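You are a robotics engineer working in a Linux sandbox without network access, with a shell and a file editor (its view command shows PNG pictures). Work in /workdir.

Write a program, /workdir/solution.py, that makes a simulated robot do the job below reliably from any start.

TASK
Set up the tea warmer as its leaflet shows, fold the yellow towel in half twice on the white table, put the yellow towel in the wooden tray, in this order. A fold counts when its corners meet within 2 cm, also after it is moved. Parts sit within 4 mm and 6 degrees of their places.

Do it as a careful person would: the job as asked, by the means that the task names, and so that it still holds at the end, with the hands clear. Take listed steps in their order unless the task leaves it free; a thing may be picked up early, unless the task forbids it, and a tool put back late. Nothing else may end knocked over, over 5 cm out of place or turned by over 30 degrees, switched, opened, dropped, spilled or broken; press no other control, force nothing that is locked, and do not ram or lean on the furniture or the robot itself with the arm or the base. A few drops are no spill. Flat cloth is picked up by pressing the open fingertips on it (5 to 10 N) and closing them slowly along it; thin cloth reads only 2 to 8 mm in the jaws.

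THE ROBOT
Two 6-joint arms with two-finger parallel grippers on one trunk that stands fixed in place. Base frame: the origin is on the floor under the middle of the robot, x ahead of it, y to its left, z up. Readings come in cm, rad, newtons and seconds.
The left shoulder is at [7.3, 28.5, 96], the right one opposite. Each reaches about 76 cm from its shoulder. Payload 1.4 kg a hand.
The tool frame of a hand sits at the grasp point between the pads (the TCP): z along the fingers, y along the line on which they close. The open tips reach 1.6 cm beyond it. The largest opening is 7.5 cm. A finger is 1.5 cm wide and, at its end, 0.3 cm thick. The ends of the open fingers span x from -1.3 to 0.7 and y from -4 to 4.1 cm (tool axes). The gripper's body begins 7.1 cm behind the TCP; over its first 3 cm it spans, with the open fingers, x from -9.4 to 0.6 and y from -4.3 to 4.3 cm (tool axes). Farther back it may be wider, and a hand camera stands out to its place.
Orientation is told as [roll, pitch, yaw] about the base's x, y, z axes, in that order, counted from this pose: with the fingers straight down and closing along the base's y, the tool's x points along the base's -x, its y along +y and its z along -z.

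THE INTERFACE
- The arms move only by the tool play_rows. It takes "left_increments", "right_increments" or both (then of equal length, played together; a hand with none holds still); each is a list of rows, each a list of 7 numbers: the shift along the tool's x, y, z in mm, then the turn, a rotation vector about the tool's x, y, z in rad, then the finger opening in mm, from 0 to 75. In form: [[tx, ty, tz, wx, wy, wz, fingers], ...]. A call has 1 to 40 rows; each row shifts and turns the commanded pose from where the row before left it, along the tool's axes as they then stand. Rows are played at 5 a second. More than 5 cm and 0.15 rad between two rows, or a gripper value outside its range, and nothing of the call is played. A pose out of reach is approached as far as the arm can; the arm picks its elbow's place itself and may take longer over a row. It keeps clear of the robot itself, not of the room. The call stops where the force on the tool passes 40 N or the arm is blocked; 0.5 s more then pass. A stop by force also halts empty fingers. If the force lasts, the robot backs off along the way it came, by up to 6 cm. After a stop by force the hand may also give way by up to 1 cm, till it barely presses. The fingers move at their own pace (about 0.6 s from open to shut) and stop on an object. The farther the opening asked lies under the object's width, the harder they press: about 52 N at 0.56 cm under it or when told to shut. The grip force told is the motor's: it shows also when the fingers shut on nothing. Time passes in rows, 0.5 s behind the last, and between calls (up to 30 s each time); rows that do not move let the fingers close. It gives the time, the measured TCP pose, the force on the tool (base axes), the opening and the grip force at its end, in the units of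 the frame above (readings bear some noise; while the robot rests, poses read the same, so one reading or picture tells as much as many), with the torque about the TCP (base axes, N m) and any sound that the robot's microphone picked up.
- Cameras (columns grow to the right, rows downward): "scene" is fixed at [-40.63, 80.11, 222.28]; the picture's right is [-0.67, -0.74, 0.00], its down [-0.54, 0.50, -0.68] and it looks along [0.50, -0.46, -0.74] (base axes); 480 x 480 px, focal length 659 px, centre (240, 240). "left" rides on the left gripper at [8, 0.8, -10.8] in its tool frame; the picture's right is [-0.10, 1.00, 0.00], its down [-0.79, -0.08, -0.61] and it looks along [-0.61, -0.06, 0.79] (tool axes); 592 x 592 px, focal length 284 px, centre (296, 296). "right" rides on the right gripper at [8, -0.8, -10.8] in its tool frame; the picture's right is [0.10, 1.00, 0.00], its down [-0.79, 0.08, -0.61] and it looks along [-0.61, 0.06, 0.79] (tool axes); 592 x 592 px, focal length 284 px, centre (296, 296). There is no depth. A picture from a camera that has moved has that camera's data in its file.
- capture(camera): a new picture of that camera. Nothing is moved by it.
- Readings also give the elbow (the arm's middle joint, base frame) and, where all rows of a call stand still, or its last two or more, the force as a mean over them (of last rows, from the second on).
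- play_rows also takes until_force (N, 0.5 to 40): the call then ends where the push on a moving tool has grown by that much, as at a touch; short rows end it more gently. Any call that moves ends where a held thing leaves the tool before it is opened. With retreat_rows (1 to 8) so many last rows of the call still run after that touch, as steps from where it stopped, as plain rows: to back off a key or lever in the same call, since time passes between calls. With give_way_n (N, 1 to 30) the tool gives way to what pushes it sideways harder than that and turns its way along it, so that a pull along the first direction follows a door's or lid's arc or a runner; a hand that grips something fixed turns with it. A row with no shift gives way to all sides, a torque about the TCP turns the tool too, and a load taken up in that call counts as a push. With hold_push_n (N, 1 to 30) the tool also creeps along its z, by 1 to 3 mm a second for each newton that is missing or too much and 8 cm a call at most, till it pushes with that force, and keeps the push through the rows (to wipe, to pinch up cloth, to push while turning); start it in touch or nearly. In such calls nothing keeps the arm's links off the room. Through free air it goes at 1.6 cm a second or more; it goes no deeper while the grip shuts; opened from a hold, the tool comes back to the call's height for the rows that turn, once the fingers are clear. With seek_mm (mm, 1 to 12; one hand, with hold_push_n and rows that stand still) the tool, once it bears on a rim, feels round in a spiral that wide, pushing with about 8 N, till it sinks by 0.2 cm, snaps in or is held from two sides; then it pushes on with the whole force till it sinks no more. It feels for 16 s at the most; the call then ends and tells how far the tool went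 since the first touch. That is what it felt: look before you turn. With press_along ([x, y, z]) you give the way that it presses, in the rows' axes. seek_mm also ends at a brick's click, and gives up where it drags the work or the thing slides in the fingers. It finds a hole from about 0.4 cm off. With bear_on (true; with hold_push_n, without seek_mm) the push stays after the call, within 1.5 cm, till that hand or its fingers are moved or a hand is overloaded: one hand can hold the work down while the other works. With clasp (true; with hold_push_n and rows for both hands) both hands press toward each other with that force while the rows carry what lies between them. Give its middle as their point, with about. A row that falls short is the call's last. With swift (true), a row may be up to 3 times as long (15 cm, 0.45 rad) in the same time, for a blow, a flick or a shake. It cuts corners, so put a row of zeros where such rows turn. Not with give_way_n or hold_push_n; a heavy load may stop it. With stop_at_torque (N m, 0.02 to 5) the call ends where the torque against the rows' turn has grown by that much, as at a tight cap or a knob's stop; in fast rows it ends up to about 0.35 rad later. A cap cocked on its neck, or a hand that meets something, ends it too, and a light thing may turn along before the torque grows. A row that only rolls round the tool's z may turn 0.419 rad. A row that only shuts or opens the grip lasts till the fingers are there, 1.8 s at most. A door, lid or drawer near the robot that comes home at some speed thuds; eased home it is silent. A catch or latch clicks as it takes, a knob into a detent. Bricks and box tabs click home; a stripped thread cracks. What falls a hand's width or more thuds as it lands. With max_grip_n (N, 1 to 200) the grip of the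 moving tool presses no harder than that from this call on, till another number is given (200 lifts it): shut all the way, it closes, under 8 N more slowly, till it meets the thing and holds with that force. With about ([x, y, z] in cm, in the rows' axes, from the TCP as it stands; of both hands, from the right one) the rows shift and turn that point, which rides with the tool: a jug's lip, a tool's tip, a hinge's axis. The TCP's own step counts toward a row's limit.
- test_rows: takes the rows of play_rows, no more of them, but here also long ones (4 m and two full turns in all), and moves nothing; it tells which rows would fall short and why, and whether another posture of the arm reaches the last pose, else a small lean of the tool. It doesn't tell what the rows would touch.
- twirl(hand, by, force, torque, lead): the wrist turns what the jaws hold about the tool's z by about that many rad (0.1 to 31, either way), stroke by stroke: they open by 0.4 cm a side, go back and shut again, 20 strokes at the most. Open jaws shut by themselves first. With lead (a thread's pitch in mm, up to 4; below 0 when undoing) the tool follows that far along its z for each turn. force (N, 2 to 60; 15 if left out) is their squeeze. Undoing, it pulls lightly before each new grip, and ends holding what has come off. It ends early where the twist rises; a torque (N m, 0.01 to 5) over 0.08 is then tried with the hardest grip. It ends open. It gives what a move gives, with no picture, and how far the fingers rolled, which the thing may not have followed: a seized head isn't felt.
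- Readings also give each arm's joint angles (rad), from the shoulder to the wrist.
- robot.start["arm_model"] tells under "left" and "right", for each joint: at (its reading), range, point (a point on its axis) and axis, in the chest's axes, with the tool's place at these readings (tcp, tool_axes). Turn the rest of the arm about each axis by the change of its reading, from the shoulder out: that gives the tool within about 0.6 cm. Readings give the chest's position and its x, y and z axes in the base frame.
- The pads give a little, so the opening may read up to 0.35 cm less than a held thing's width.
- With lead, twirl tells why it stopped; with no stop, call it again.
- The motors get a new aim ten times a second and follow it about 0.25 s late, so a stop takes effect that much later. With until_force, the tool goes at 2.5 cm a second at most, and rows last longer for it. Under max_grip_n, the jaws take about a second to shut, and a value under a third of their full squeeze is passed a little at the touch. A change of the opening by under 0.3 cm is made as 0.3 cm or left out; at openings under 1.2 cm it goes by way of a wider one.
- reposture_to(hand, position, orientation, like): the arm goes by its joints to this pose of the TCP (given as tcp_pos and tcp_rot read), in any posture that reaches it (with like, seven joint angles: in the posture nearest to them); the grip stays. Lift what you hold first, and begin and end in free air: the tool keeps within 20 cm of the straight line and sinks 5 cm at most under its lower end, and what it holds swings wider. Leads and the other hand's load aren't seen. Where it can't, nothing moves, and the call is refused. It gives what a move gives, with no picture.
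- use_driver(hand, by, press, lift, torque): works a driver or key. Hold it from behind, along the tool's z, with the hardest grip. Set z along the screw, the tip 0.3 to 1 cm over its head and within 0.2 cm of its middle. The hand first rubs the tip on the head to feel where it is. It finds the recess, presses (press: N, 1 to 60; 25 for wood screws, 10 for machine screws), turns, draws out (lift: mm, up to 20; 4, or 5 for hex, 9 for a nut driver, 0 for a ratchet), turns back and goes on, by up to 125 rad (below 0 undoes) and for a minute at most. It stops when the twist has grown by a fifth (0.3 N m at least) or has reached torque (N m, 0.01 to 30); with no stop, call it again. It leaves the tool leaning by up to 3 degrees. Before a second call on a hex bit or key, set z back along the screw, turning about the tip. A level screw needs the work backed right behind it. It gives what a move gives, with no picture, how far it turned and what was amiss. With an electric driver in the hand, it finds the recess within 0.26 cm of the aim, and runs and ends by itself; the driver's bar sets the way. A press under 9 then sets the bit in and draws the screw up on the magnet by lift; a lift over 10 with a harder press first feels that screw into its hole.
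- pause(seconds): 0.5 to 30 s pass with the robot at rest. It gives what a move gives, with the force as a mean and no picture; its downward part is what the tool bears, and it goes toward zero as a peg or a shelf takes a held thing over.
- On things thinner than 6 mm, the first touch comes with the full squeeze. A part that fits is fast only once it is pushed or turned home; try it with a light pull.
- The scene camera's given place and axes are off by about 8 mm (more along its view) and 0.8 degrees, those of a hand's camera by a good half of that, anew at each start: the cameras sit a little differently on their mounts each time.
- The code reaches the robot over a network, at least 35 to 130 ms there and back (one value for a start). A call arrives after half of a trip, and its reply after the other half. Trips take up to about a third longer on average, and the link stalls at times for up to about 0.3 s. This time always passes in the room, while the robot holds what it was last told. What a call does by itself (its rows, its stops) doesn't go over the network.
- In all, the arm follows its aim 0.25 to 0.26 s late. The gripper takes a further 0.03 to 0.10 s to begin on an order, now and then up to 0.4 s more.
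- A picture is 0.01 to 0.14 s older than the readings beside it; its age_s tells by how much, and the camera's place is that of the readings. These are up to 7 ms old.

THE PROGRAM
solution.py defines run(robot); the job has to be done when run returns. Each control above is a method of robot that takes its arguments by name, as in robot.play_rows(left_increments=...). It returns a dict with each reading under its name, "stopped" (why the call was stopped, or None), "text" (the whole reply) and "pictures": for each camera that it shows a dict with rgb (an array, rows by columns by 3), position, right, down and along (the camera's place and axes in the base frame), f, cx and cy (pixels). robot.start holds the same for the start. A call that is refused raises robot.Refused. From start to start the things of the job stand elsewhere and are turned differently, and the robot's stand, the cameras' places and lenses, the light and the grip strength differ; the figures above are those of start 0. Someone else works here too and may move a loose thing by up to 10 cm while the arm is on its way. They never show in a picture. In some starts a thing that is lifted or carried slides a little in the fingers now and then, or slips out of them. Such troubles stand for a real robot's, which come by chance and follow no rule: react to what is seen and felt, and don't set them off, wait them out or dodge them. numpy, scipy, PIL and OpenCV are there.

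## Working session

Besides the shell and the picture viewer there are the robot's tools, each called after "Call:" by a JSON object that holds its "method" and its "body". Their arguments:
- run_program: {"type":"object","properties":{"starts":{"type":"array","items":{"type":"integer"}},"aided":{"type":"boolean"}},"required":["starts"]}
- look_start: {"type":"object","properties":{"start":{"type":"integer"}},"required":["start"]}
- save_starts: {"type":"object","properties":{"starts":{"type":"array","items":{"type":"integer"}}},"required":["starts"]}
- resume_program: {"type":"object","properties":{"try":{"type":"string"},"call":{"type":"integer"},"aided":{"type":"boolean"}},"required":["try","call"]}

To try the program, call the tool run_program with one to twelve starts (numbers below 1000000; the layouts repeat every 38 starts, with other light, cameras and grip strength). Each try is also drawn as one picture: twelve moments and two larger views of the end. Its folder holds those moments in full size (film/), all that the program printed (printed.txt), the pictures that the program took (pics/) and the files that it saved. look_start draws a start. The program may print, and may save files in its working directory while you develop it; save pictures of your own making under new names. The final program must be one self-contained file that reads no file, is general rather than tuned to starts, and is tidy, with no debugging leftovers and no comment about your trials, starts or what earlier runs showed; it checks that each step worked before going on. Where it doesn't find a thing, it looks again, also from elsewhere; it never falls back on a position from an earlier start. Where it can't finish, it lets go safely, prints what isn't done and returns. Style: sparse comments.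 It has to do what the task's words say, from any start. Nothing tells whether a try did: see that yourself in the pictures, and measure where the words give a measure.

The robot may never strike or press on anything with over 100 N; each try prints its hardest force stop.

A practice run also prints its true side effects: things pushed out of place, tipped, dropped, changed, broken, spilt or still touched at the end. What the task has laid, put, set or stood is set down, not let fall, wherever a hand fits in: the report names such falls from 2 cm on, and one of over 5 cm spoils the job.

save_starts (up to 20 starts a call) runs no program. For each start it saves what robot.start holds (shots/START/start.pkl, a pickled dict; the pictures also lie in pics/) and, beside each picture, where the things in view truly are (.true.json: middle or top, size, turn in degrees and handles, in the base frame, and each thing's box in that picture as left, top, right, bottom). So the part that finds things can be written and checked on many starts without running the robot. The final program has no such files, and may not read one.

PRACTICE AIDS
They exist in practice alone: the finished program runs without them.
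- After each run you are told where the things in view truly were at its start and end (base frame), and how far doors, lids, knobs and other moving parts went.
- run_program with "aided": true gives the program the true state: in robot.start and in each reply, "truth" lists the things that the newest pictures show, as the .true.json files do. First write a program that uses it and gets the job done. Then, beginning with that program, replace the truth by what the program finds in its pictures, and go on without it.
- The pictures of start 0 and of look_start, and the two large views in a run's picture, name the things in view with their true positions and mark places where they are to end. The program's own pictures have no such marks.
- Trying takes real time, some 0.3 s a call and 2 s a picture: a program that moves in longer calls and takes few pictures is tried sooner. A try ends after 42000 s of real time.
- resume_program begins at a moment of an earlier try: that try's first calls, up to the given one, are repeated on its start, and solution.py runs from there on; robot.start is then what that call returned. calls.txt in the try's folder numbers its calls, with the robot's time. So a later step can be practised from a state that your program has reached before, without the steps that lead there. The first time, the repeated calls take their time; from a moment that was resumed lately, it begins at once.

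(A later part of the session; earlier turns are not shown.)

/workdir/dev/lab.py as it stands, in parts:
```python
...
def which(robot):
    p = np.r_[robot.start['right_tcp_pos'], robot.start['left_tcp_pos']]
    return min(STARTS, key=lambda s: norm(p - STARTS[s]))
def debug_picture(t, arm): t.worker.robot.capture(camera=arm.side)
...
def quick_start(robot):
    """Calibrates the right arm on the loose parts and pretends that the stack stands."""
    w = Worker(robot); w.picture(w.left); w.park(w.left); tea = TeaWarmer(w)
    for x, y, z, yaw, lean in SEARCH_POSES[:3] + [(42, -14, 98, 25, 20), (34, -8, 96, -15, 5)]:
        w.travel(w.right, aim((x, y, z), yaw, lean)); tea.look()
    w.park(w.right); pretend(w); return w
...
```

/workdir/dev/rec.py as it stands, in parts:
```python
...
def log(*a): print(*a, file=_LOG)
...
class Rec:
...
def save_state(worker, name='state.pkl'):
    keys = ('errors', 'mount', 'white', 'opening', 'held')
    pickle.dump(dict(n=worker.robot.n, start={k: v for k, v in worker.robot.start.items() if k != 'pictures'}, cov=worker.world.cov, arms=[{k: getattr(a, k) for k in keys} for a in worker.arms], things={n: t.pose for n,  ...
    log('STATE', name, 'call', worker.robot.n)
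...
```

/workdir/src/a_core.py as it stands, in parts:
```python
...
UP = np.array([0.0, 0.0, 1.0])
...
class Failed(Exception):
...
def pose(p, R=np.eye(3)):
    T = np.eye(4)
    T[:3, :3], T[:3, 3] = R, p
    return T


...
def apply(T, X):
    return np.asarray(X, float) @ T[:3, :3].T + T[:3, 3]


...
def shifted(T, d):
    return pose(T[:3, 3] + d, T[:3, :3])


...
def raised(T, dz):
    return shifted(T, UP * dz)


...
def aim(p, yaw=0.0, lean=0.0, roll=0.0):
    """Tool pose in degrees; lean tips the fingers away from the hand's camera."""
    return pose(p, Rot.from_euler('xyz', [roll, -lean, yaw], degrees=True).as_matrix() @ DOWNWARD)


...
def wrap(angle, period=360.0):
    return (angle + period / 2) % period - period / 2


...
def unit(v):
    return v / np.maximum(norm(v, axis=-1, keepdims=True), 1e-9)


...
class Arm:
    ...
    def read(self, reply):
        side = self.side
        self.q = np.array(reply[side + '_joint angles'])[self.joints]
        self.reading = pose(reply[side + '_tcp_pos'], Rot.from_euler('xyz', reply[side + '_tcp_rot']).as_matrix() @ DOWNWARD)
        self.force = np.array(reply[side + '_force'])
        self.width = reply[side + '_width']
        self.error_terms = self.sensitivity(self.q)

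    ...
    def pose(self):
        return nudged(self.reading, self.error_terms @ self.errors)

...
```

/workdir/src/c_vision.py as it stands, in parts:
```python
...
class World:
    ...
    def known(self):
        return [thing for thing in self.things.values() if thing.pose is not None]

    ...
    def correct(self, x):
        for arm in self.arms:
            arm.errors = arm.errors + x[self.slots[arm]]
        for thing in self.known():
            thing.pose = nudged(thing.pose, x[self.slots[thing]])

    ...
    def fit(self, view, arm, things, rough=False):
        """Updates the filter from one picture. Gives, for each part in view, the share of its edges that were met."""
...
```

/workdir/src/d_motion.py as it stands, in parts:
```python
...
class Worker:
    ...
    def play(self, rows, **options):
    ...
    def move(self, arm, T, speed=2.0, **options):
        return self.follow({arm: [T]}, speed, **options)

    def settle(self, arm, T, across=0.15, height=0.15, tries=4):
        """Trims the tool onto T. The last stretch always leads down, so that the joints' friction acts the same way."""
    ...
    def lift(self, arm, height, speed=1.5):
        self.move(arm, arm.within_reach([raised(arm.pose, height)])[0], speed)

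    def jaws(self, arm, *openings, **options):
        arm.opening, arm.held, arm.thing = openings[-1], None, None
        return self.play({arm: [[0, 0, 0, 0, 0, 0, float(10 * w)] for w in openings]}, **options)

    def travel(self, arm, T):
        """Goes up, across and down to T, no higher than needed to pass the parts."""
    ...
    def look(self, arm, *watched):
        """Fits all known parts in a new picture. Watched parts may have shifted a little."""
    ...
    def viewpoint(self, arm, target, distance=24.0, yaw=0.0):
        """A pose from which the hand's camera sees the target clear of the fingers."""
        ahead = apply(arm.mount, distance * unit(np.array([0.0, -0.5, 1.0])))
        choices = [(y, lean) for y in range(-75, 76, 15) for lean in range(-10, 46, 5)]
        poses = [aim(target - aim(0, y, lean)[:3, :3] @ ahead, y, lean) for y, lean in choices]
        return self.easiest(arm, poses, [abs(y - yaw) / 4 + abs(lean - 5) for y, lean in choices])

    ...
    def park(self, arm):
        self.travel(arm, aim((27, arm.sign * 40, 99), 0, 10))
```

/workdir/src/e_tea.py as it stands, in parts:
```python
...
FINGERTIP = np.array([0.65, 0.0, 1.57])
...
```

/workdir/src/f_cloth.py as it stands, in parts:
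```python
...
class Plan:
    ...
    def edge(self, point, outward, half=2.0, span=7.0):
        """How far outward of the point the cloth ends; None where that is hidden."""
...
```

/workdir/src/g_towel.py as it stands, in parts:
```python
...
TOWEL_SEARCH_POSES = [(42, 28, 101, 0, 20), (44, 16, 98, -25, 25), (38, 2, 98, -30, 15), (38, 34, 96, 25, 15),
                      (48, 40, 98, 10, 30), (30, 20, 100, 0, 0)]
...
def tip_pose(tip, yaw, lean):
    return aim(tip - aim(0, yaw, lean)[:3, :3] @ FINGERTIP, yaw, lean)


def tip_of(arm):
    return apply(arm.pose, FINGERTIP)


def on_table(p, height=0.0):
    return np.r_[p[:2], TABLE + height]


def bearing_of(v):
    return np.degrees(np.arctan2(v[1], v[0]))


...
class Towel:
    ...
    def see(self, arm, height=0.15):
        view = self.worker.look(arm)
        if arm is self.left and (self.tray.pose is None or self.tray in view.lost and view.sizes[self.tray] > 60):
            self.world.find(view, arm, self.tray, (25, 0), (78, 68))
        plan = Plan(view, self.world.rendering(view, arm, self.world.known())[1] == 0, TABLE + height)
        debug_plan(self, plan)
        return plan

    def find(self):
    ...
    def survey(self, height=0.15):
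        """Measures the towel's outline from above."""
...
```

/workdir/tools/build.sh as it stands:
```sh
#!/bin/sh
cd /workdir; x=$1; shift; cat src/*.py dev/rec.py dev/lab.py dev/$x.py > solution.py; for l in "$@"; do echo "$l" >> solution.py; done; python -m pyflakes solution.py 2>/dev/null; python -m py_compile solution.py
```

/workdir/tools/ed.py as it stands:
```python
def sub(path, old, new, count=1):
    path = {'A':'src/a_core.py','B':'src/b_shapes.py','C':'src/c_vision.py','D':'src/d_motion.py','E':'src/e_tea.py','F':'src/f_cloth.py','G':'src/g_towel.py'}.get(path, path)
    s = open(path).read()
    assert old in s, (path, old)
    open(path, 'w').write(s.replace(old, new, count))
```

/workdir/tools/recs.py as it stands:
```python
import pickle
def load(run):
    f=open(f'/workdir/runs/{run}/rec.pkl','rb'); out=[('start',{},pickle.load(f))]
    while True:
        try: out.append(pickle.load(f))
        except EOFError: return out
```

View /workdir/view/m.png

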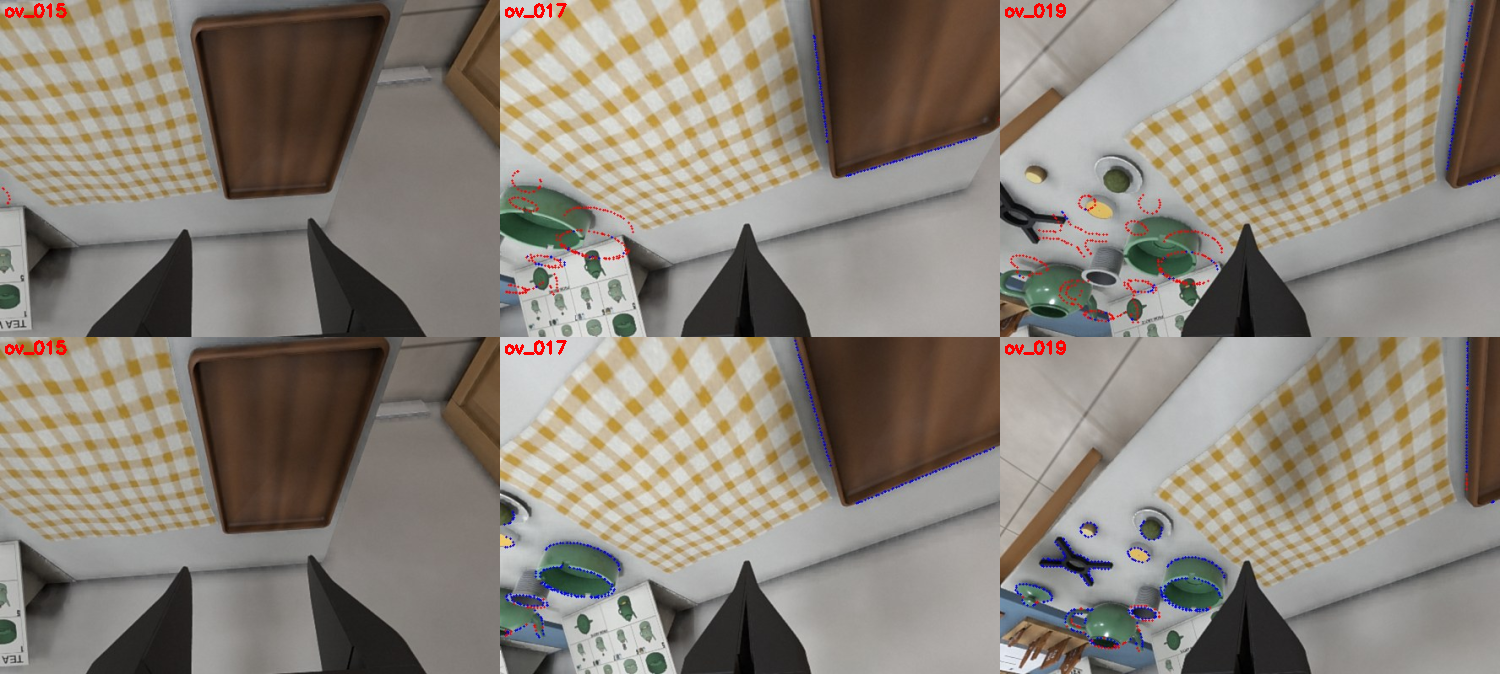

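```bash
cd /workdir && grep -n "best_of\|\.find(\|view.lost\|FINGERTIP =" src/e_tea.py | head -20; grep -n "FINGER\b\|FINGER_OUTLINE\|HAND_BODY\|COARSE_FINGER" src/b_shapes.py | head; sed -n '/^FINGER_OUTLINE/,/^HAND_BODY/p' src/b_shapes.py | head -30; grep -n "hold_push" runs/019_start28/calls.txt | head -5 | cut -c1-400; grep -n "def pinch" -A22 runs/019_start28/solution.py | tail -26
```

```text
21:FINGERTIP = np.array([0.65, 0.0, 1.57])
49:        found = self.world.find(view, self.arm, thing, (18, -78), (far, 14), TABLE + 0.3 * (thing.name == 'ball'), needed)
61:            doubtful = thing in view.lost and thing.holder is None and (thing in watched or view.sizes[thing] > 40)
97:                    self.world.best_of(view, self.arm, thing, others, keep=True)
155:FINGER_OUTLINE = np.array([[0.74, 2.38, -5.2], [0.69, 0.76, -1.2], [0.68, 0.28, 1.55], [0.59, 0.01, 1.52],
175:FINGER, COARSE_FINGER = finger_cloud(0.15), finger_cloud(0.5)
176:HAND_BODY = np.vstack([block((-9.4, -4.6, -10.5), (0.6, 4.6, -7.1), 1.2), block((0.6, -2.6, -14.5), (10.6, 2.6, -9.0), 1.2)])
FINGER_OUTLINE = np.array([[0.74, 2.38, -5.2], [0.69, 0.76, -1.2], [0.68, 0.28, 1.55], [0.59, 0.01, 1.52],
                           [-0.7, -0.02, 1.26], [-4.86, 0.22, -3.5]])


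def finger_cloud(step):
    rows = []
    for z in np.arange(1.55, -7.2, -step):
        far = np.interp(z, [-7.2, -3.5, 1.26, 1.55], [-8.0, -4.86, -0.7, 0.55])
        thick = np.interp(z, [-7.2, -5.2, -1.2, 1.55], [2.8, 2.38, 0.76, 0.28])
        for x in np.linspace(0.7, far, int((0.7 - far) / step) + 2):
            rows += [(x, t, z) for t in np.linspace(0, thick, int(thick / step) + 2)]
    return np.array(rows)


def block(low, high, step=0.8):
    axes = [np.linspace(a, b, int((b - a) / step) + 2) for a, b in zip(low, high)]
    grid = np.stack(np.meshgrid(*axes), -1).reshape(-1, 3)
    return grid[(np.isclose(grid, low) | np.isclose(grid, high)).any(1)]


FINGER, COARSE_FINGER = finger_cloud(0.15), finger_cloud(0.5)
HAND_BODY = np.vstack([block((-9.4, -4.6, -10.5), (0.6, 4.6, -7.1), 1.2), block((0.6, -2.6, -14.5), (10.6, 2.6, -9.0), 1.2)])
1450-        s.r.capture(camera=arm.side)
1451-        s.press(arm, list(np.linspace(opening, 0, int(opening * 2.5) + 1)) + [0, 0], force); log('   shut', tip_of(arm) - np.r_[p, z], 'width', arm.width)
1452-        s.r.capture(camera=arm.side)
1453:    def pinch2(s, arm, e, out, inset, opening, force, lean, shift=0.0, z=74.0, rate=2.5, yaw=None):
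1454-        """e: point on the edge; out: outward direction; inset of the inner finger."""
1455-        w = s.w; out3 = np.r_[out, 0]
1456-        if yaw is None: yaw = wrap(np.degrees(np.arctan2(out[1], out[0])) + 90 + arm.sign * 30, 180) - arm.sign * 30
1457-        def T(e): return tip_pose(np.r_[e - out * (inset - opening / 2), z], yaw, lean)
1458-        arm.opening = opening
1459-        w.travel(arm, raised(T(e), 4)); s.see(arm, z + .1); d = s.plan.edge(e, out); log('   edge', d)
1460-        e = e + out * (d or 0)
1461-        w.move(arm, raised(T(e), 1.6), 2.0); w.settle(arm, raised(T(e), 0.7), 0.2, 0.3, 2)
1462-        s.press(arm, [opening] * 5, force); t0 = tip_of(arm)
1463-        n = int(opening * rate); step = arm.pose[:3, :3].T @ (-out3 * shift * opening / 2 / n * 10)
1464-        rows = [[*map(float, step), 0, 0, 0, float(x * 10)] for x in np.linspace(opening, 0, n + 1)[1:]] + [[0] * 7] * 2
1465-        arm.opening = 0.0
1466-        for _ in range(3):
1467-            if not w.play({arm: rows}, hold_push_n=force, press_along=(-arm.pose[2, :3]).tolist()): break
1468-            rows = [[0] * 6 + [float(x * 10)] for x in np.linspace(arm.width, 0, int(arm.width * rate) + 2)[1:]] + [[0] * 7] * 2
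1469-        s.info = f'touch {t0 - apply(T(e), FINGERTIP)} moved {(tip_of(arm) - t0).round(1)} width {arm.width}'
1470-        return e
1471-V = [(3, 2.6, 6, 0, 0), (3, 3.6, 6, 0, 0), (4.5, 3.5, 6, 0, 0), (4.5, 5.2, 6, 0, 0), (2, 2.6, 6, 0, 0), (3, 3.6, 6, -11, 0), (3, 3.6, 9, 0, 0), (3, 3.6, 3, 0, 0), (4.5, 3.5, 6, -11, 0), (3, 3.6, 6, 0, 1), (4.5, 3.5, 6, 0, 1), (3, 2.2, 6, 0, 1)]
1472-def run(robot):
1473-    robot = Rec(robot)
1474-    try:
1475-        lab = Lab(robot, load_state(robot, STATE)); w = lab.w; L, R = lab.L, lab.R
```

```bash
cd /workdir && python - <<'E'
import sys; sys.path.insert(0,'tools')
from ed import sub
sub('C',"        self.likeness = {}\n\n    def project","        self.likeness, self.lost = {}, []\n\n    def project")
sub('C',"share = self.fit(view, arm, self.known()).get(thing, 0)","share = self.fit(view, arm, self.trusted(view, thing)).get(thing, 0)")
sub('C',"                    self.fit(view, arm, self.known())\n                poses","                    self.fit(view, arm, self.trusted(view, thing))\n                poses")
sub('C','''    def clearance(self, poses''','''    def trusted(self, view, *also):
        return [thing for thing in self.known() if thing in also or thing not in view.lost]

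    def touched(self, arm, point, z, noise):
        """Takes in that this point of the tool is at height z."""
        at = apply(arm.pose, point)
        J = np.zeros(len(self.cov))
        J[self.slots[arm]] = np.r_[UP, np.cross(at - arm.pose[:3, 3], UP)] @ arm.error_terms
        gain = self.cov @ J / (J @ self.cov @ J + noise ** 2)
        self.cov -= np.outer(gain, J @ self.cov)
        self.correct(gain * (z - at[2]))

    def clearance(self, poses''')
sub('D',"[t for t in world.known() if t is thing or t not in view.lost], True)","world.trusted(view, thing), True)")
sub('D',"world.fit(view, arm, [thing for thing in world.known() if thing not in view.lost])","world.fit(view, arm, world.trusted(view))")
sub('G','''    def find(self):
        arm, largest_area = self.left, 0
        for count, (x, y, z, yaw, lean) in enumerate(TOWEL_SEARCH_POSES):
            if count >= 4 and''','''    def find(self):
        arm, largest_area = self.left, 0
        for distance, yaw in ((42, -45), (34, -20)):
            self.worker.travel(arm, self.worker.viewpoint(arm, self.worker.things['warmer'].pose[:3, 3] + 7 * UP, distance, yaw))
            self.worker.look(arm)
        for count, (x, y, z, yaw, lean) in enumerate(TOWEL_SEARCH_POSES):
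            if count >= 4 and''')
sub('G','''def tip_pose(tip, yaw, lean):
    return aim(tip - aim(0, yaw, lean)[:3, :3] @ FINGERTIP, yaw, lean)''','''def tip_pose(tip, *angles):
    return aim(tip - aim(0, *angles)[:3, :3] @ FINGERTIP, *angles)''')
E
cat > dev/x9.py <<'E'
def trial(t, arm, e, out, opening, outer, mode, force, lean, roll, layers=1):
    w = t.worker; yaw = wrap(bearing_of(out) + 90 + arm.sign * 30, 180) - arm.sign * 30
    arm.opening = opening
    w.travel(arm, tip_pose(on_table(e - out * 2.5, 5), yaw, lean)); p = t.see(arm); d = p.edge(e, out)
    e = e + out * (d or 0)
    s = np.sign(aim(0, yaw)[:2, 1] @ out)   # roll > 0: outer finger higher
    at = tip_pose(on_table(e - out * (outer + opening / 2)), yaw, lean, roll * s)
    w.move(arm, raised(at, 1.8), 2.0); w.settle(arm, raised(at, 0.9), 0.2, 0.3, 2)
    down = lambda: dict(hold_push_n=force, press_along=(-arm.pose[2, :3]).tolist())
    w.play({arm: [[0] * 6 + [10 * opening]] * 6}, **down()); t0 = tip_of(arm); F = arm.force[2]; r0 = np.degrees(arm.pose[2, 1]) * s
    debug_picture(t, arm); n0 = w.robot.n
    ws = [*np.linspace(opening, 0, int(3 * opening))[1:], 0, 0]
    if mode == 'plain': w.jaws(arm, *ws)
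    else:
        for _ in range(3):
            if not w.jaws(arm, *ws, **down()): break
            ws = [*np.linspace(arm.width, 0, int(3 * arm.width) + 2)[1:], 0, 0]
    w1 = arm.width; debug_picture(t, arm); here = arm.pose
    w.move(arm, shifted(here, np.r_[out * 1.5, 2.5]), 1.5)
    log('RESULT', arm.side[0], n0, f'op {opening} out {outer} {mode} F {force}/{F:.0f} lean {lean} roll {roll}/{r0:.1f} z {t0[2]-74:.1f} e {e.round(0)} w {w1} {arm.width}')
    if arm.width > .05:
        w.move(arm, shifted(here, np.r_[out * (opening / 2 - .2), 0.3]), 1.5)
    w.jaws(arm, 1, 2, 2); w.move(arm, shifted(arm.pose, np.r_[out * .5, 3]), 1.5)
    if arm.width > .05 and w1 > .05:
        # iron the edge flat
        arm.opening = 0.0
        w.move(arm, tip_pose(on_table(e - out * (opening + 2), 3), yaw, lean), 3); w.move(arm, tip_pose(on_table(e - out * (opening + 2), .45), yaw, lean), 2)
        w.move(arm, tip_pose(on_table(e + out * 1, .45), yaw, lean), 2); w.lift(arm, 3)
def run(robot):
    robot = Rec(robot)
    try:
        w = quick_start(robot); t = Towel(w); t.find(); t.survey(); save_state(w)
        C = t.corners; fw = unit(C[2] + C[3] - C[0] - C[1]); rng = np.random.default_rng(which(robot))
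        V = list(product((3, 4, 5), (0.8,), ('plain', 'hold'), (6, 10), (0, -11), (-2.5, 2.5))); order = rng.permutation(len(V))
        places = [(w.left, 0, 1, 3), (w.left, 3, 2, 3), (w.left, 0, 1, 14), (w.left, 3, 2, 14), (w.right, 1, 0, 6), (w.right, 1, 0, 15)]
        last = None
        for k, i in enumerate(order[:36]):
            arm, a, b, d = places[k // 2 % 6]
            if last is not None and last is not arm: w.park(last)
            last = arm
            d = d + 4.5 * (k % 2); e = C[a] + unit(C[b] - C[a]) * d
            trial(t, arm, e, fw * (1 if a == 3 else -1), *V[i])
    except Exception:
        log(traceback.format_exc()); print(traceback.format_exc()[-100:])
E
tools/build.sh x9; python - <<'E'
import numpy as np
exec(open('/workdir/src/a_core.py').read())
print(aim(0,-90,0,2.5)[:3,1], aim(0,-90)[:3,1])
E
```

```text
[9.99048222e-01 1.66533454e-16 4.36193874e-02] [1.00000000e+00 2.22044605e-16 0.00000000e+00]
```

```bash
cd /workdir && python - <<'E'
import sys; sys.path.insert(0,'tools')
from ed import sub
sub('dev/x9.py',"places = [(w.left, 0, 1, 3), (w.left, 3, 2, 3), (w.left, 0, 1, 14), (w.left, 3, 2, 14), (w.right, 1, 0, 6), (w.right, 1, 0, 15)]","places = [(w.left, 0, 1, 3), (w.left, 0, 1, 17), (w.left, 0, 1, 10), (w.right, 1, 0, 5), (w.right, 1, 0, 17), (w.right, 1, 0, 10)]")
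sub('dev/x9.py',"places[k // 2 % 6]","places[k % 6]")
sub('dev/x9.py',"d = d + 4.5 * (k % 2); e","e")
sub('dev/x9.py',"order[:36]","order[:30]")
E
tools/build.sh x9
```

```text
(no output)
```

Call:
{"method": "run_program", "body": {"starts": [2,17], "aided": true}}

```text
start 2: the program ran to its end; ended at 604 s after 383 calls; force stops 0; side effects: honey towel on the floor; picture: runs/022_start2/film.png
truly, at the start (base frame, cm): green tea warmer middle [54.0, -24.5, 76.5], turned -45.0 degrees; tealight middle [42.3, -26.7, 74.8], turned -85.0 degrees; cross grate middle [37.0, -39.5, 74.6], turned -41.0 degrees; green teapot middle [51.7, -51.4, 78.4], turned -172.0 degrees; ginger piece middle [34.2, -28.8, 74.8], turned -87.0 degrees; steel infuser middle [51.6, -36.6, 77.0], turned -94.0 degrees; blooming tea ball middle [39.9, -19.5, 76.0], turned -99.0 degrees; green teapot lid middle [35.8, -56.7, 75.9], turned -76.0 degrees; yellow towel middle [51.5, 2.9, 74.1], its own corners [[35.4, 21.2, 74.2], [36.6, -15.0, 74.3], [66.7, -14.9, 74.1], [65.5, 21.4, 74.1]], 100% lying open; white table top [56.5, -8.0, 74.0], turned -90.0 degrees; towel tray top [52.9, 33.0, 74.5], turned -1.0 degrees; little dish middle [39.9, -19.5, 74.6], turned -99.0 degrees; gingerbread roof middle [31.5, -80.5, 75.2], turned 0.0 degrees; lower tree half middle [45.5, -76.1, 78.7], turned -90.0 degrees; gingerbread fence middle [40.5, -80.5, 76.9], turned -90.0 degrees; wooden tray middle [52.9, 33.0, 75.2], turned -1.0 degrees
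truly, at the end (base frame, cm): green tea warmer middle [54.0, -24.5, 76.5], turned -45.0 degrees; cross grate middle [37.0, -39.5, 74.6], turned -41.0 degrees; green teapot middle [51.7, -51.4, 78.4], turned -172.0 degrees; steel infuser middle [51.6, -36.6, 77.0], turned -94.0 degrees; green teapot lid middle [35.8, -56.7, 75.9], turned -76.0 degrees; yellow towel middle [31.6, 1.7, 1.1], its own corners [[39.1, 11.5, 0.1], [37.6, -17.8, 0.1], [34.8, -9.1, 0.3], [31.4, 21.9, 0.3]], 33% lying open; white table top [56.5, -8.0, 74.0], turned -90.0 degrees; towel tray top [52.9, 33.0, 74.5], turned -1.0 degrees; wooden tray middle [52.9, 33.0, 75.2], turned -1.0 degrees

start 17: the program ran to its end; ended at 576 s after 383 calls; force stops 0; side effects: honey towel on the floor; picture: runs/022_start17/film.png
truly, at the start (base frame, cm): green tea warmer middle [49.0, -24.5, 76.5], turned -45.0 degrees; tealight middle [36.2, -28.6, 74.8], turned -100.0 degrees; cross grate middle [31.8, -36.2, 74.6], turned -49.0 degrees; green teapot middle [48.9, -47.0, 78.4], turned 180.0 degrees; ginger piece middle [40.6, -36.6, 74.8], turned -94.0 degrees; steel infuser middle [48.0, -35.9, 77.0], turned -90.0 degrees; blooming tea ball middle [34.3, -20.2, 76.0], turned -91.0 degrees; green teapot lid middle [34.2, -53.6, 75.9], turned -82.0 degrees; yellow towel middle [46.5, 2.9, 74.1], its own corners [[30.4, 21.2, 74.2], [31.6, -15.0, 74.3], [61.7, -14.9, 74.1], [60.5, 21.4, 74.1]], 100% lying open; white table top [51.5, -8.0, 74.0], turned -90.0 degrees; towel tray top [49.0, 33.2, 74.5], turned 2.0 degrees; little dish middle [34.3, -20.2, 74.6], turned -91.0 degrees; wooden tray middle [49.0, 33.2, 75.2], turned 2.0 degrees; teapot leaflet middle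 [68.9, -38.0, 85.4], turned -90.0 degrees
truly, at the end (base frame, cm): green tea warmer middle [49.0, -24.5, 76.5], turned -45.0 degrees; tealight middle [36.2, -28.6, 74.8], turned -100.0 degrees; cross grate middle [31.8, -36.2, 74.6], turned -49.0 degrees; green teapot middle [48.9, -47.0, 78.4], turned 180.0 degrees; ginger piece middle [40.6, -36.6, 74.8], turned -94.0 degrees; steel infuser middle [48.0, -35.9, 77.0], turned -90.0 degrees; blooming tea ball middle [34.3, -20.2, 76.0], turned -91.0 degrees; green teapot lid middle [34.2, -53.6, 75.9], turned -82.0 degrees; yellow towel middle [26.3, 2.2, 1.2], its own corners [[30.2, 14.9, 0.1], [29.0, -17.3, 0.1], [30.4, -11.4, 0.3], [25.9, 22.1, 0.1]], 29% lying open; white table top [51.5, -8.0, 74.0], turned -90.0 degrees; towel tray top [49.0, 33.2, 74.5], turned 2.0 degrees; little dish middle [34.3, -20.2, 74.6], turned -91.0 degrees; wooden tray middle [49.0, 33.2, 75.2], turned 2.0 degrees
```

```bash
cd /workdir; for s in 2 17; do grep -E "TOWEL survey|RESULT" runs/022_start$s/dev.txt | head -24 | cut -c1-150; done; grep -c lost runs/022_start*/dev.txt
```

```text
TOWEL survey mine [ 37.1  20.6  37.4 -15.4  67.8 -15.9  67.2  20.3] true [ 35.4  21.2  74.2  36.6 -15.   74.3  66.7 -14.9  74.1  65.5  21.4  74.1] top
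RESULT l 33 op 4 out 0.8 hold F 6/5 lean -11 roll -2.5/-2.6 z 0.6 e [37. 18.] w 0.0 0.0
RESULT l 44 op 5 out 0.8 hold F 10/7 lean 0 roll -2.5/-2.7 z 0.3 e [38.  4.] w 0.19 0.19
RESULT l 61 op 5 out 0.8 hold F 6/6 lean 0 roll -2.5/-2.6 z 0.4 e [32. 11.] w 0.19 0.19
RESULT r 78 op 3 out 0.8 plain F 10/7 lean -11 roll -2.5/-2.8 z 0.4 e [ 37. -10.] w 0.0 0.0
RESULT r 89 op 5 out 0.8 plain F 10/6 lean -11 roll -2.5/-2.9 z 0.8 e [37.  2.] w 0.0 0.0
RESULT r 100 op 3 out 0.8 plain F 10/6 lean 0 roll 2.5/2.7 z 0.3 e [37. -5.] w 0.0 0.0
RESULT l 112 op 3 out 0.8 hold F 10/10 lean 0 roll -2.5/-2.9 z 0.4 e [31. 18.] w 0.0 0.0
RESULT l 123 op 3 out 0.8 plain F 10/5 lean -11 roll 2.5/1.9 z 0.5 e [31.  4.] w 0.0 0.0
RESULT l 134 op 5 out 0.8 plain F 6/4 lean -11 roll -2.5/-2.8 z 0.6 e [37. 11.] w 0.0 0.0
RESULT r 147 op 5 out 0.8 plain F 6/6 lean 0 roll 2.5/2.4 z 0.2 e [ 31. -10.] w 0.0 0.0
RESULT r 159 op 5 out 0.8 plain F 10/1 lean -11 roll 2.5/1.7 z 0.9 e [37.  2.] w 0.0 0.0
RESULT r 171 op 5 out 0.8 hold F 6/4 lean 0 roll 2.5/2.3 z 0.4 e [37. -5.] w 0.0 0.0
RESULT l 183 op 3 out 0.8 plain F 6/4 lean -11 roll 2.5/2.4 z 0.4 e [37. 18.] w 0.0 0.0
RESULT l 194 op 3 out 0.8 hold F 6/4 lean 0 roll 2.5/2.7 z 0.1 e [37.  4.] w 0.0 0.0
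RESULT l 205 op 4 out 0.8 plain F 6/4 lean -11 roll -2.5/-2.7 z 0.5 e [37. 11.] w 0.0 0.0
RESULT r 217 op 4 out 0.8 hold F 10/8 lean 0 roll -2.5/-2.4 z 0.1 e [ 37. -10.] w 0.0 0.0
RESULT r 229 op 5 out 0.8 hold F 6/-1 lean -11 roll 2.5/0.4 z 1.4 e [37.  2.] w 0.0 0.0
RESULT r 240 op 3 out 0.8 plain F 6/4 lean 0 roll -2.5/-2.5 z 0.3 e [37. -5.] w 0.0 0.0
RESULT l 252 op 4 out 0.8 hold F 6/6 lean -11 roll 2.5/2.3 z 0.4 e [37. 18.] w 0.0 0.0
RESULT l 263 op 3 out 0.8 plain F 10/5 lean 0 roll -2.5/-2.7 z 0.2 e [37.  4.] w 0.0 0.0
RESULT l 274 op 3 out 0.8 hold F 6/4 lean -11 roll -2.5/-2.7 z 0.5 e [37. 11.] w 0.0 0.0
RESULT r 286 op 3 out 0.8 hold F 10/7 lean -11 roll -2.5/-2.5 z 0.3 e [ 37. -10.] w 0.0 0.0
RESULT r 298 op 4 out 0.8 plain F 10/1 lean -11 roll 2.5/1.3 z 0.7 e [37.  2.] w 0.0 0.0
TOWEL survey mine [ 31.2  20.8  31.7 -15.2  62.1 -15.5  61.5  20.9] true [ 30.4  21.2  74.2  31.6 -15.   74.3  61.7 -14.9  74.1  60.5  21.4  74.1] top
RESULT l 33 op 4 out 0.8 hold F 10/10 lean -11 roll -2.5/-3.0 z 0.8 e [31. 18.] w 0.0 0.0
RESULT l 44 op 4 out 0.8 plain F 6/4 lean -11 roll 2.5/2.4 z 0.6 e [32.  4.] w 0.0 0.0
RESULT l 55 op 5 out 0.8 hold F 10/8 lean -11 roll -2.5/-2.6 z 0.7 e [31. 11.] w 0.0 0.0
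RESULT r 67 op 4 out 0.8 hold F 10/9 lean 0 roll -2.5/-2.7 z 0.4 e [ 30. -10.] w 0.0 0.0
RESULT r 79 op 4 out 0.8 hold F 6/6 lean -11 roll -2.5/-2.6 z 1.3 e [31.  2.] w 0.0 0.0
RESULT r 90 op 3 out 0.8 plain F 10/6 lean -11 roll 2.5/2.1 z 0.9 e [31. -5.] w 0.42 0.15
RESULT l 107 op 5 out 0.8 plain F 10/10 lean 0 roll 2.5/2.3 z 0.5 e [27. 18.] w 0.19 0.19
RESULT l 124 op 5 out 0.8 plain F 10/8 lean 0 roll -2.5/-3.0 z 0.5 e [25.  4.] w 0.0 0.0
RESULT l 135 op 3 out 0.8 hold F 10/10 lean 0 roll 2.5/2.3 z 0.5 e [26. 11.] w 0.0 0.0
RESULT r 147 op 4 out 0.8 hold F 6/6 lean -11 roll 2.5/2.4 z 0.8 e [ 32. -10.] w 0.0 0.0
RESULT r 158 op 4 out 0.8 hold F 6/5 lean 0 roll 2.5/2.1 z 0.9 e [25.  2.] w 0.0 0.0
RESULT r 170 op 4 out 0.8 plain F 6/6 lean 0 roll 2.5/2.3 z 0.6 e [25. -5.] w 0.0 0.0
RESULT l 182 op 3 out 0.8 hold F 10/9 lean -11 roll -2.5/-2.6 z 0.6 e [31. 18.] w 0.0 0.0
RESULT l 193 op 3 out 0.8 plain F 6/4 lean -11 roll -2.5/-2.5 z 0.5 e [31.  4.] w 0.0 0.0
RESULT l 204 op 5 out 0.8 hold F 10/8 lean 0 roll 2.5/2.1 z 0.2 e [31. 11.] w 0.0 0.0
RESULT r 216 op 4 out 0.8 plain F 6/6 lean 0 roll -2.5/-2.6 z 0.3 e [ 32. -10.] w 0.0 0.0
RESULT r 228 op 4 out 0.8 plain F 10/7 lean -11 roll -2.5/-2.7 z 1.1 e [31.  2.] w 0.0 0.0
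RESULT r 239 op 5 out 0.8 plain F 10/8 lean -11 roll -2.5/-2.4 z 0.8 e [32. -5.] w 0.0 0.0
RESULT l 251 op 5 out 0.8 hold F 6/5 lean 0 roll 2.5/2.2 z 0.3 e [31. 18.] w 0.0 0.0
RESULT l 262 op 3 out 0.8 plain F 10/6 lean -11 roll -2.5/-2.8 z 0.5 e [31.  4.] w 0.0 0.0
RESULT l 274 op 3 out 0.8 plain F 6/5 lean -11 roll 2.5/2.6 z 0.5 e [31. 11.] w 0.0 0.0
RESULT r 286 op 5 out 0.8 hold F 10/7 lean -11 roll 2.5/2.0 z 0.6 e [ 32. -10.] w 0.0 0.0
RESULT r 297 op 3 out 0.8 hold F 6/4 lean 0 roll 2.5/2.4 z 0.7 e [31.  2.] w 0.0 0.0
runs/022_start17/dev.txt:0
runs/022_start2/dev.txt:0
```

```bash
cd /workdir && python tools/pm.py 6 255 120,60,472,340 022_start2:33,35,44,46,59,61,63,76,78,80,87,98 022_start17:33,35,44,46,55,57,67,69,79,81,90,92; python - <<'E'
import sys; sys.path.insert(0,'tools')
from recs import load
import numpy as np
for run in ('022_start2','022_start17'):
  last=None
  for i,(n,k,r) in enumerate(load(run)[:130]):
    for t in r.get('truth') or []:
        if t['name']=='yellow towel':
            C=np.array(t['own_corners'])
            if last is None or abs(C-last).max()>1.5: last=C; print(run,i,C.ravel().tolist())
E
```

```text
022_start2 0 [35.4, 21.2, 74.2, 36.6, -15.0, 74.3, 66.7, -14.9, 74.1, 65.5, 21.4, 74.1]
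022_start2 34 [37.5, 21.3, 74.1, 36.6, -14.7, 74.3, 66.6, -14.9, 74.1, 65.5, 21.4, 74.1]
022_start2 45 [35.0, 20.5, 74.2, 35.9, -14.0, 74.2, 65.9, -14.6, 74.1, 65.1, 21.2, 74.1]
022_start2 48 [32.9, 21.0, 74.2, 33.5, -13.6, 74.2, 63.5, -14.5, 74.1, 62.9, 21.4, 74.1]
022_start2 53 [28.5, 21.7, 70.8, 28.9, -14.1, 71.7, 57.6, -14.0, 74.1, 56.4, 21.9, 74.1]
022_start2 62 [29.2, 18.0, 69.3, 29.1, -12.7, 70.8, 56.6, -13.7, 74.1, 54.8, 22.4, 74.1]
022_start2 65 [28.5, 17.6, 68.1, 29.8, -12.5, 69.6, 55.8, -13.4, 74.1, 53.0, 22.4, 74.1]
022_start2 66 [29.9, 19.4, 67.2, 29.4, -13.1, 69.7, 55.8, -13.4, 74.1, 53.0, 22.4, 74.1]
022_start2 70 [31.0, 19.9, 62.5, 30.1, -15.2, 67.4, 53.1, -12.0, 74.1, 48.3, 22.5, 74.1]
022_start2 79 [30.2, 19.2, 62.2, 29.1, -15.7, 69.1, 53.9, -11.7, 74.1, 48.1, 22.5, 74.1]
022_start2 90 [29.3, 17.2, 62.8, 29.7, -14.5, 68.2, 54.1, -12.5, 74.1, 48.1, 22.5, 74.1]
022_start2 101 [30.1, 18.8, 62.3, 29.9, -15.4, 67.4, 53.0, -12.6, 74.1, 48.0, 22.5, 74.1]
022_start2 113 [30.1, 21.3, 65.4, 30.1, -14.7, 66.1, 52.0, -13.6, 74.1, 48.4, 22.4, 74.1]
022_start2 115 [29.9, 20.1, 62.8, 30.2, -14.8, 66.0, 51.8, -13.6, 74.1, 48.5, 22.4, 74.1]
022_start2 126 [29.8, 21.2, 62.0, 29.8, -13.9, 63.7, 49.8, -13.8, 74.1, 47.7, 22.3, 74.1]
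022_start17 0 [30.4, 21.2, 74.2, 31.6, -15.0, 74.3, 61.7, -14.9, 74.1, 60.5, 21.4, 74.1]
022_start17 34 [32.3, 21.5, 74.1, 31.5, -14.7, 74.3, 61.6, -14.9, 74.1, 60.5, 21.4, 74.1]
022_start17 45 [29.7, 21.5, 74.2, 30.2, -14.5, 74.3, 60.3, -14.6, 74.1, 59.7, 21.0, 74.1]
022_start17 93 [27.9, 19.8, 74.2, 27.6, -12.5, 74.3, 57.4, -15.8, 74.1, 57.9, 20.4, 74.1]
022_start17 99 [26.3, 21.5, 74.2, 23.7, -13.9, 71.5, 51.9, -18.1, 74.1, 56.1, 17.4, 74.1]
022_start17 108 [27.4, 21.4, 74.1, 24.0, -13.8, 71.0, 51.5, -17.7, 74.1, 54.2, 18.5, 74.1]
022_start17 110 [25.8, 21.6, 74.1, 24.2, -14.0, 70.3, 51.1, -16.3, 74.1, 51.7, 20.0, 74.1]
022_start17 112 [24.0, 21.3, 73.4, 24.2, -14.1, 70.3, 51.1, -16.2, 74.1, 51.6, 20.0, 74.1]
022_start17 113 [23.9, 20.7, 70.8, 24.2, -14.1, 70.3, 51.1, -16.2, 74.1, 51.6, 20.0, 74.1]
022_start17 116 [25.2, 19.3, 63.8, 24.4, -16.1, 69.0, 49.6, -12.5, 74.1, 43.8, 22.4, 74.1]
022_start17 125 [24.1, 17.2, 63.3, 24.7, -15.4, 68.9, 49.6, -12.6, 74.1, 43.8, 22.4, 74.1]Traceback (most recent call last):
  File "/workdir/tools/pm.py", line 14, in <module>
    else: k=ks[int(s)] if s[0]=='-' else int(s); fs=[(k,by[k])]
                                                        ~~^^^
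KeyError: 59
```

View /workdir/view/m.png

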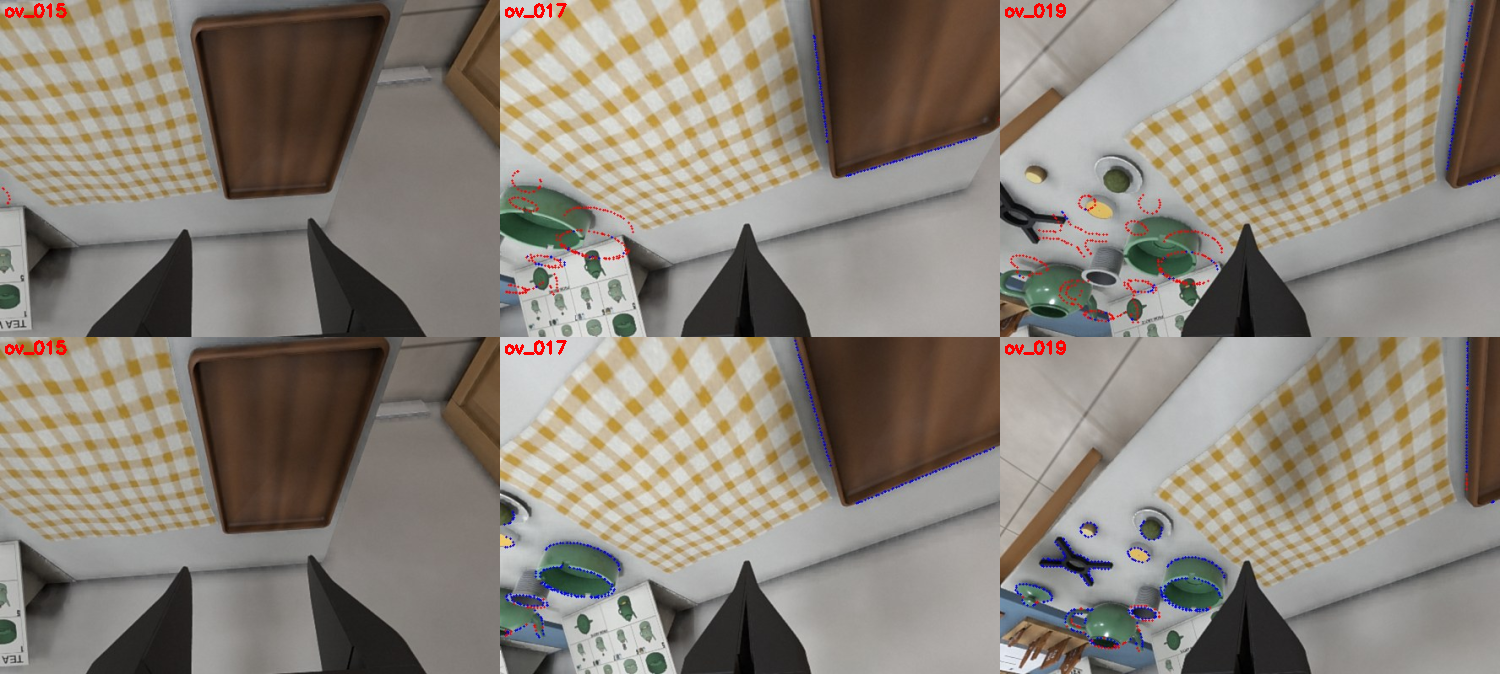

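```bash
cd /workdir && python tools/pm.py 4 380 120,60,472,340 022_start2:33,35,44,46 022_start17:33,35,44,46,55,57,67,69
```

```text
(no output)
```

View /workdir/view/m.png

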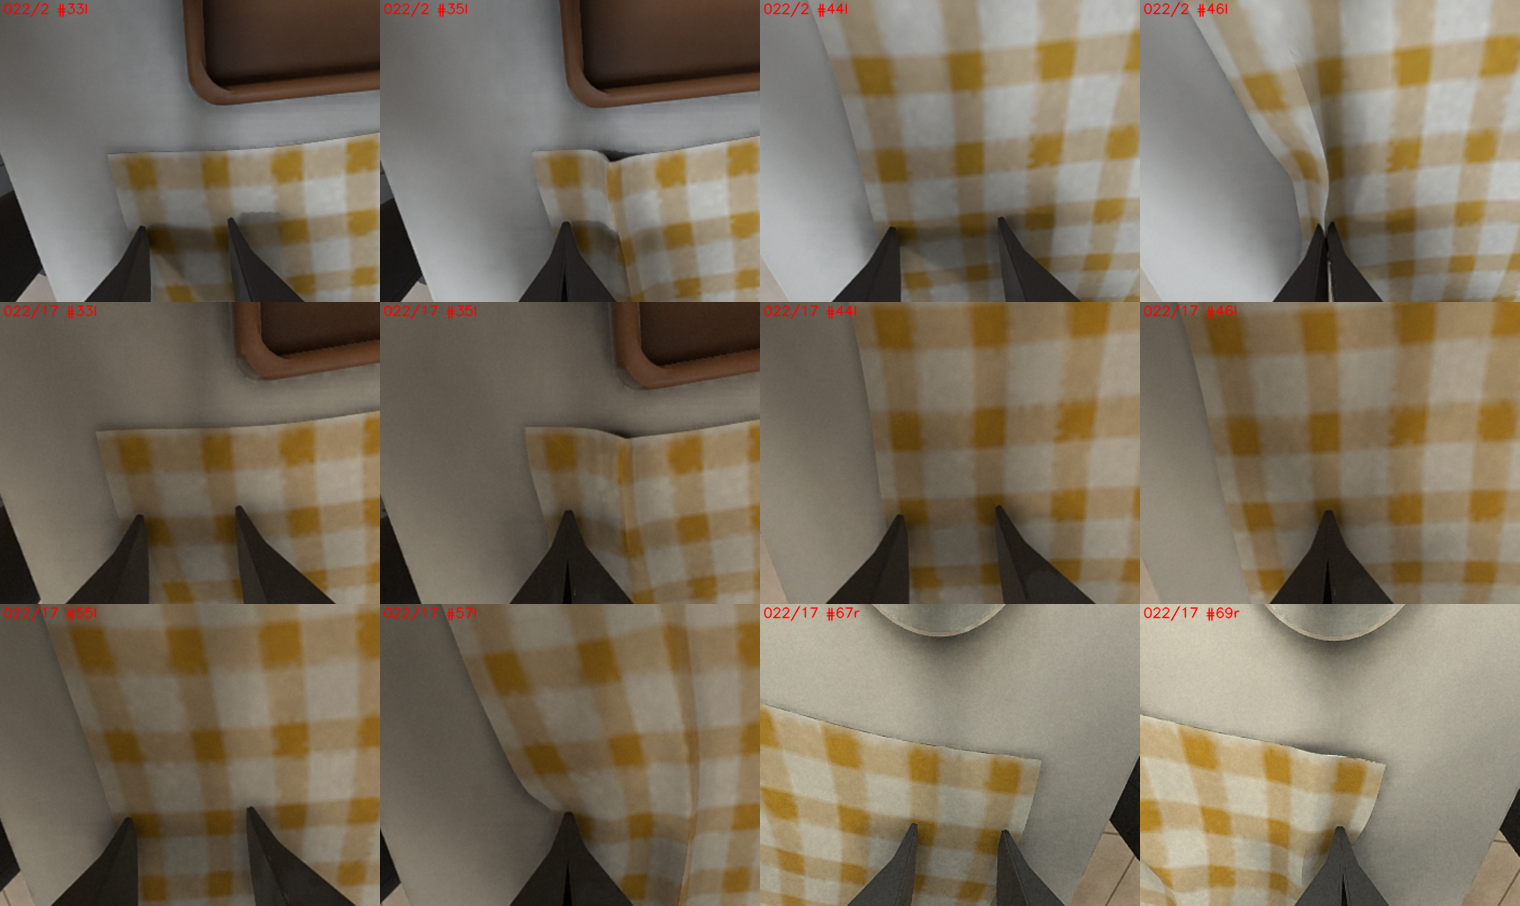

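```bash
cd /workdir && cat > dev/x10.py <<'E'
def roll_of(arm): return np.degrees(np.arcsin(arm.pose[2, 1]))
def touch(t, arm, at, opening, force=6, **k):
    w = t.worker; arm.opening = opening
    w.move(arm, raised(at, 1.6), 2.0); w.move(arm, raised(at, 0.9), 0.7)
    w.jaws(arm, *[opening] * k.pop('n', 6), hold_push_n=force, press_along=(-arm.pose[2, :3]).tolist(), **k)
    return roll_of(arm), tip_of(arm)[2] - 74, arm.force[2]
def level(t, arm, e, out):
    w = t.worker; yaw = -90 * arm.sign; arm.opening = 7.4
    c = on_table(e - out * 5.2)
    w.travel(arm, tip_pose(raised(pose(c), 4)[:3, 3], yaw, 0)); t.see(arm)
    R = np.array([touch(t, arm, tip_pose(c, yaw, 0, r), 7.4) for r in (-4, 4, -2, 2, 0, -4, 4)])
    est = lambda a, b: (R[a, 0] + R[b, 0]) / 2 + np.degrees((R[a, 1] - R[b, 1]) / 7.6)
    log('RESULT V', arm.side, ' '.join(f'{a:.1f}:{b:.3f}/{f:.0f}' for a, b, f in R), 'roll0', np.round([est(0, 1), est(2, 3), est(5, 6)], 2))
    r0 = (est(0, 1) + est(5, 6)) / 2
    log('RESULT giveway', np.round(touch(t, arm, tip_pose(c, yaw, 0, 3), 7.4, 10, n=15, give_way_n=2), 2), tip_of(arm) - c)
    w.lift(arm, 2)
    return r0
def trial(t, arm, e, out, opening, outer, mode, force, r0, roll):
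    w = t.worker; yaw = -90 * arm.sign; arm.opening = opening
    s = np.sign(aim(0, yaw)[:2, 1] @ out)
    w.move(arm, tip_pose(on_table(e - out * 2.5, 4), yaw, 0, r0 + roll * s), 3); d = t.see(arm).edge(e, out)
    if d is None or d > 2.5: raise Failed('drift')
    e = e + out * d
    at = tip_pose(on_table(e - out * (outer + opening / 2)), yaw, 0, r0 + roll * s)
    r, z, F = touch(t, arm, at, opening, force); n0 = w.robot.n
    down = dict(hold_push_n=force, press_along=(-arm.pose[2, :3]).tolist())
    ws = [*np.linspace(opening, 0, int(3 * opening))[1:], 0, 0]
    if mode == 'plain': w.jaws(arm, *ws)
    else:
        for _ in range(3):
            if not w.jaws(arm, *ws, **down): break
            ws = [*np.linspace(arm.width, 0, int(3 * arm.width) + 2)[1:], 0, 0]
    w1 = arm.width; debug_picture(t, arm)
    log('RESULT', arm.side[0], w.robot.n, f'op {opening} out {outer} {mode} F {force}/{F:.0f} roll {roll}/{(r - r0) * s:.1f}/{(roll_of(arm) - r0) * s:.1f} z {z:.2f} d {d:.1f} w {w1}')
    w.jaws(arm, *np.linspace(0, opening, int(2 * opening))[1:], opening); w.lift(arm, 2)
def run(robot):
    robot = Rec(robot)
    try:
        w = quick_start(robot); t = Towel(w); t.find(); t.survey(); save_state(w)
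        C = t.corners; fw = unit(C[2] + C[3] - C[0] - C[1]); mode = 'plain' if which(robot) == 2 else 'hold'
        for arm, a, b, d in [(w.left, 0, 1, 3.5), (w.right, 1, 0, 7)]:
            e = C[a] + unit(C[b] - C[a]) * d
            r0 = level(t, arm, e, -fw)
            for opening, roll in [(3.5, 0), (3.5, 1), (3.5, -1), (3.5, 2), (3.5, -2), (2.5, 0), (5, 0), (2.5, 1.5), (2.5, -1.5)]:
                trial(t, arm, e, -fw, opening, 0.9, mode, 7, r0, roll)
            w.park(arm)
    except Exception:
        log(traceback.format_exc()); print(traceback.format_exc()[-100:])
E
tools/build.sh x10
```

```text
(no output)
```

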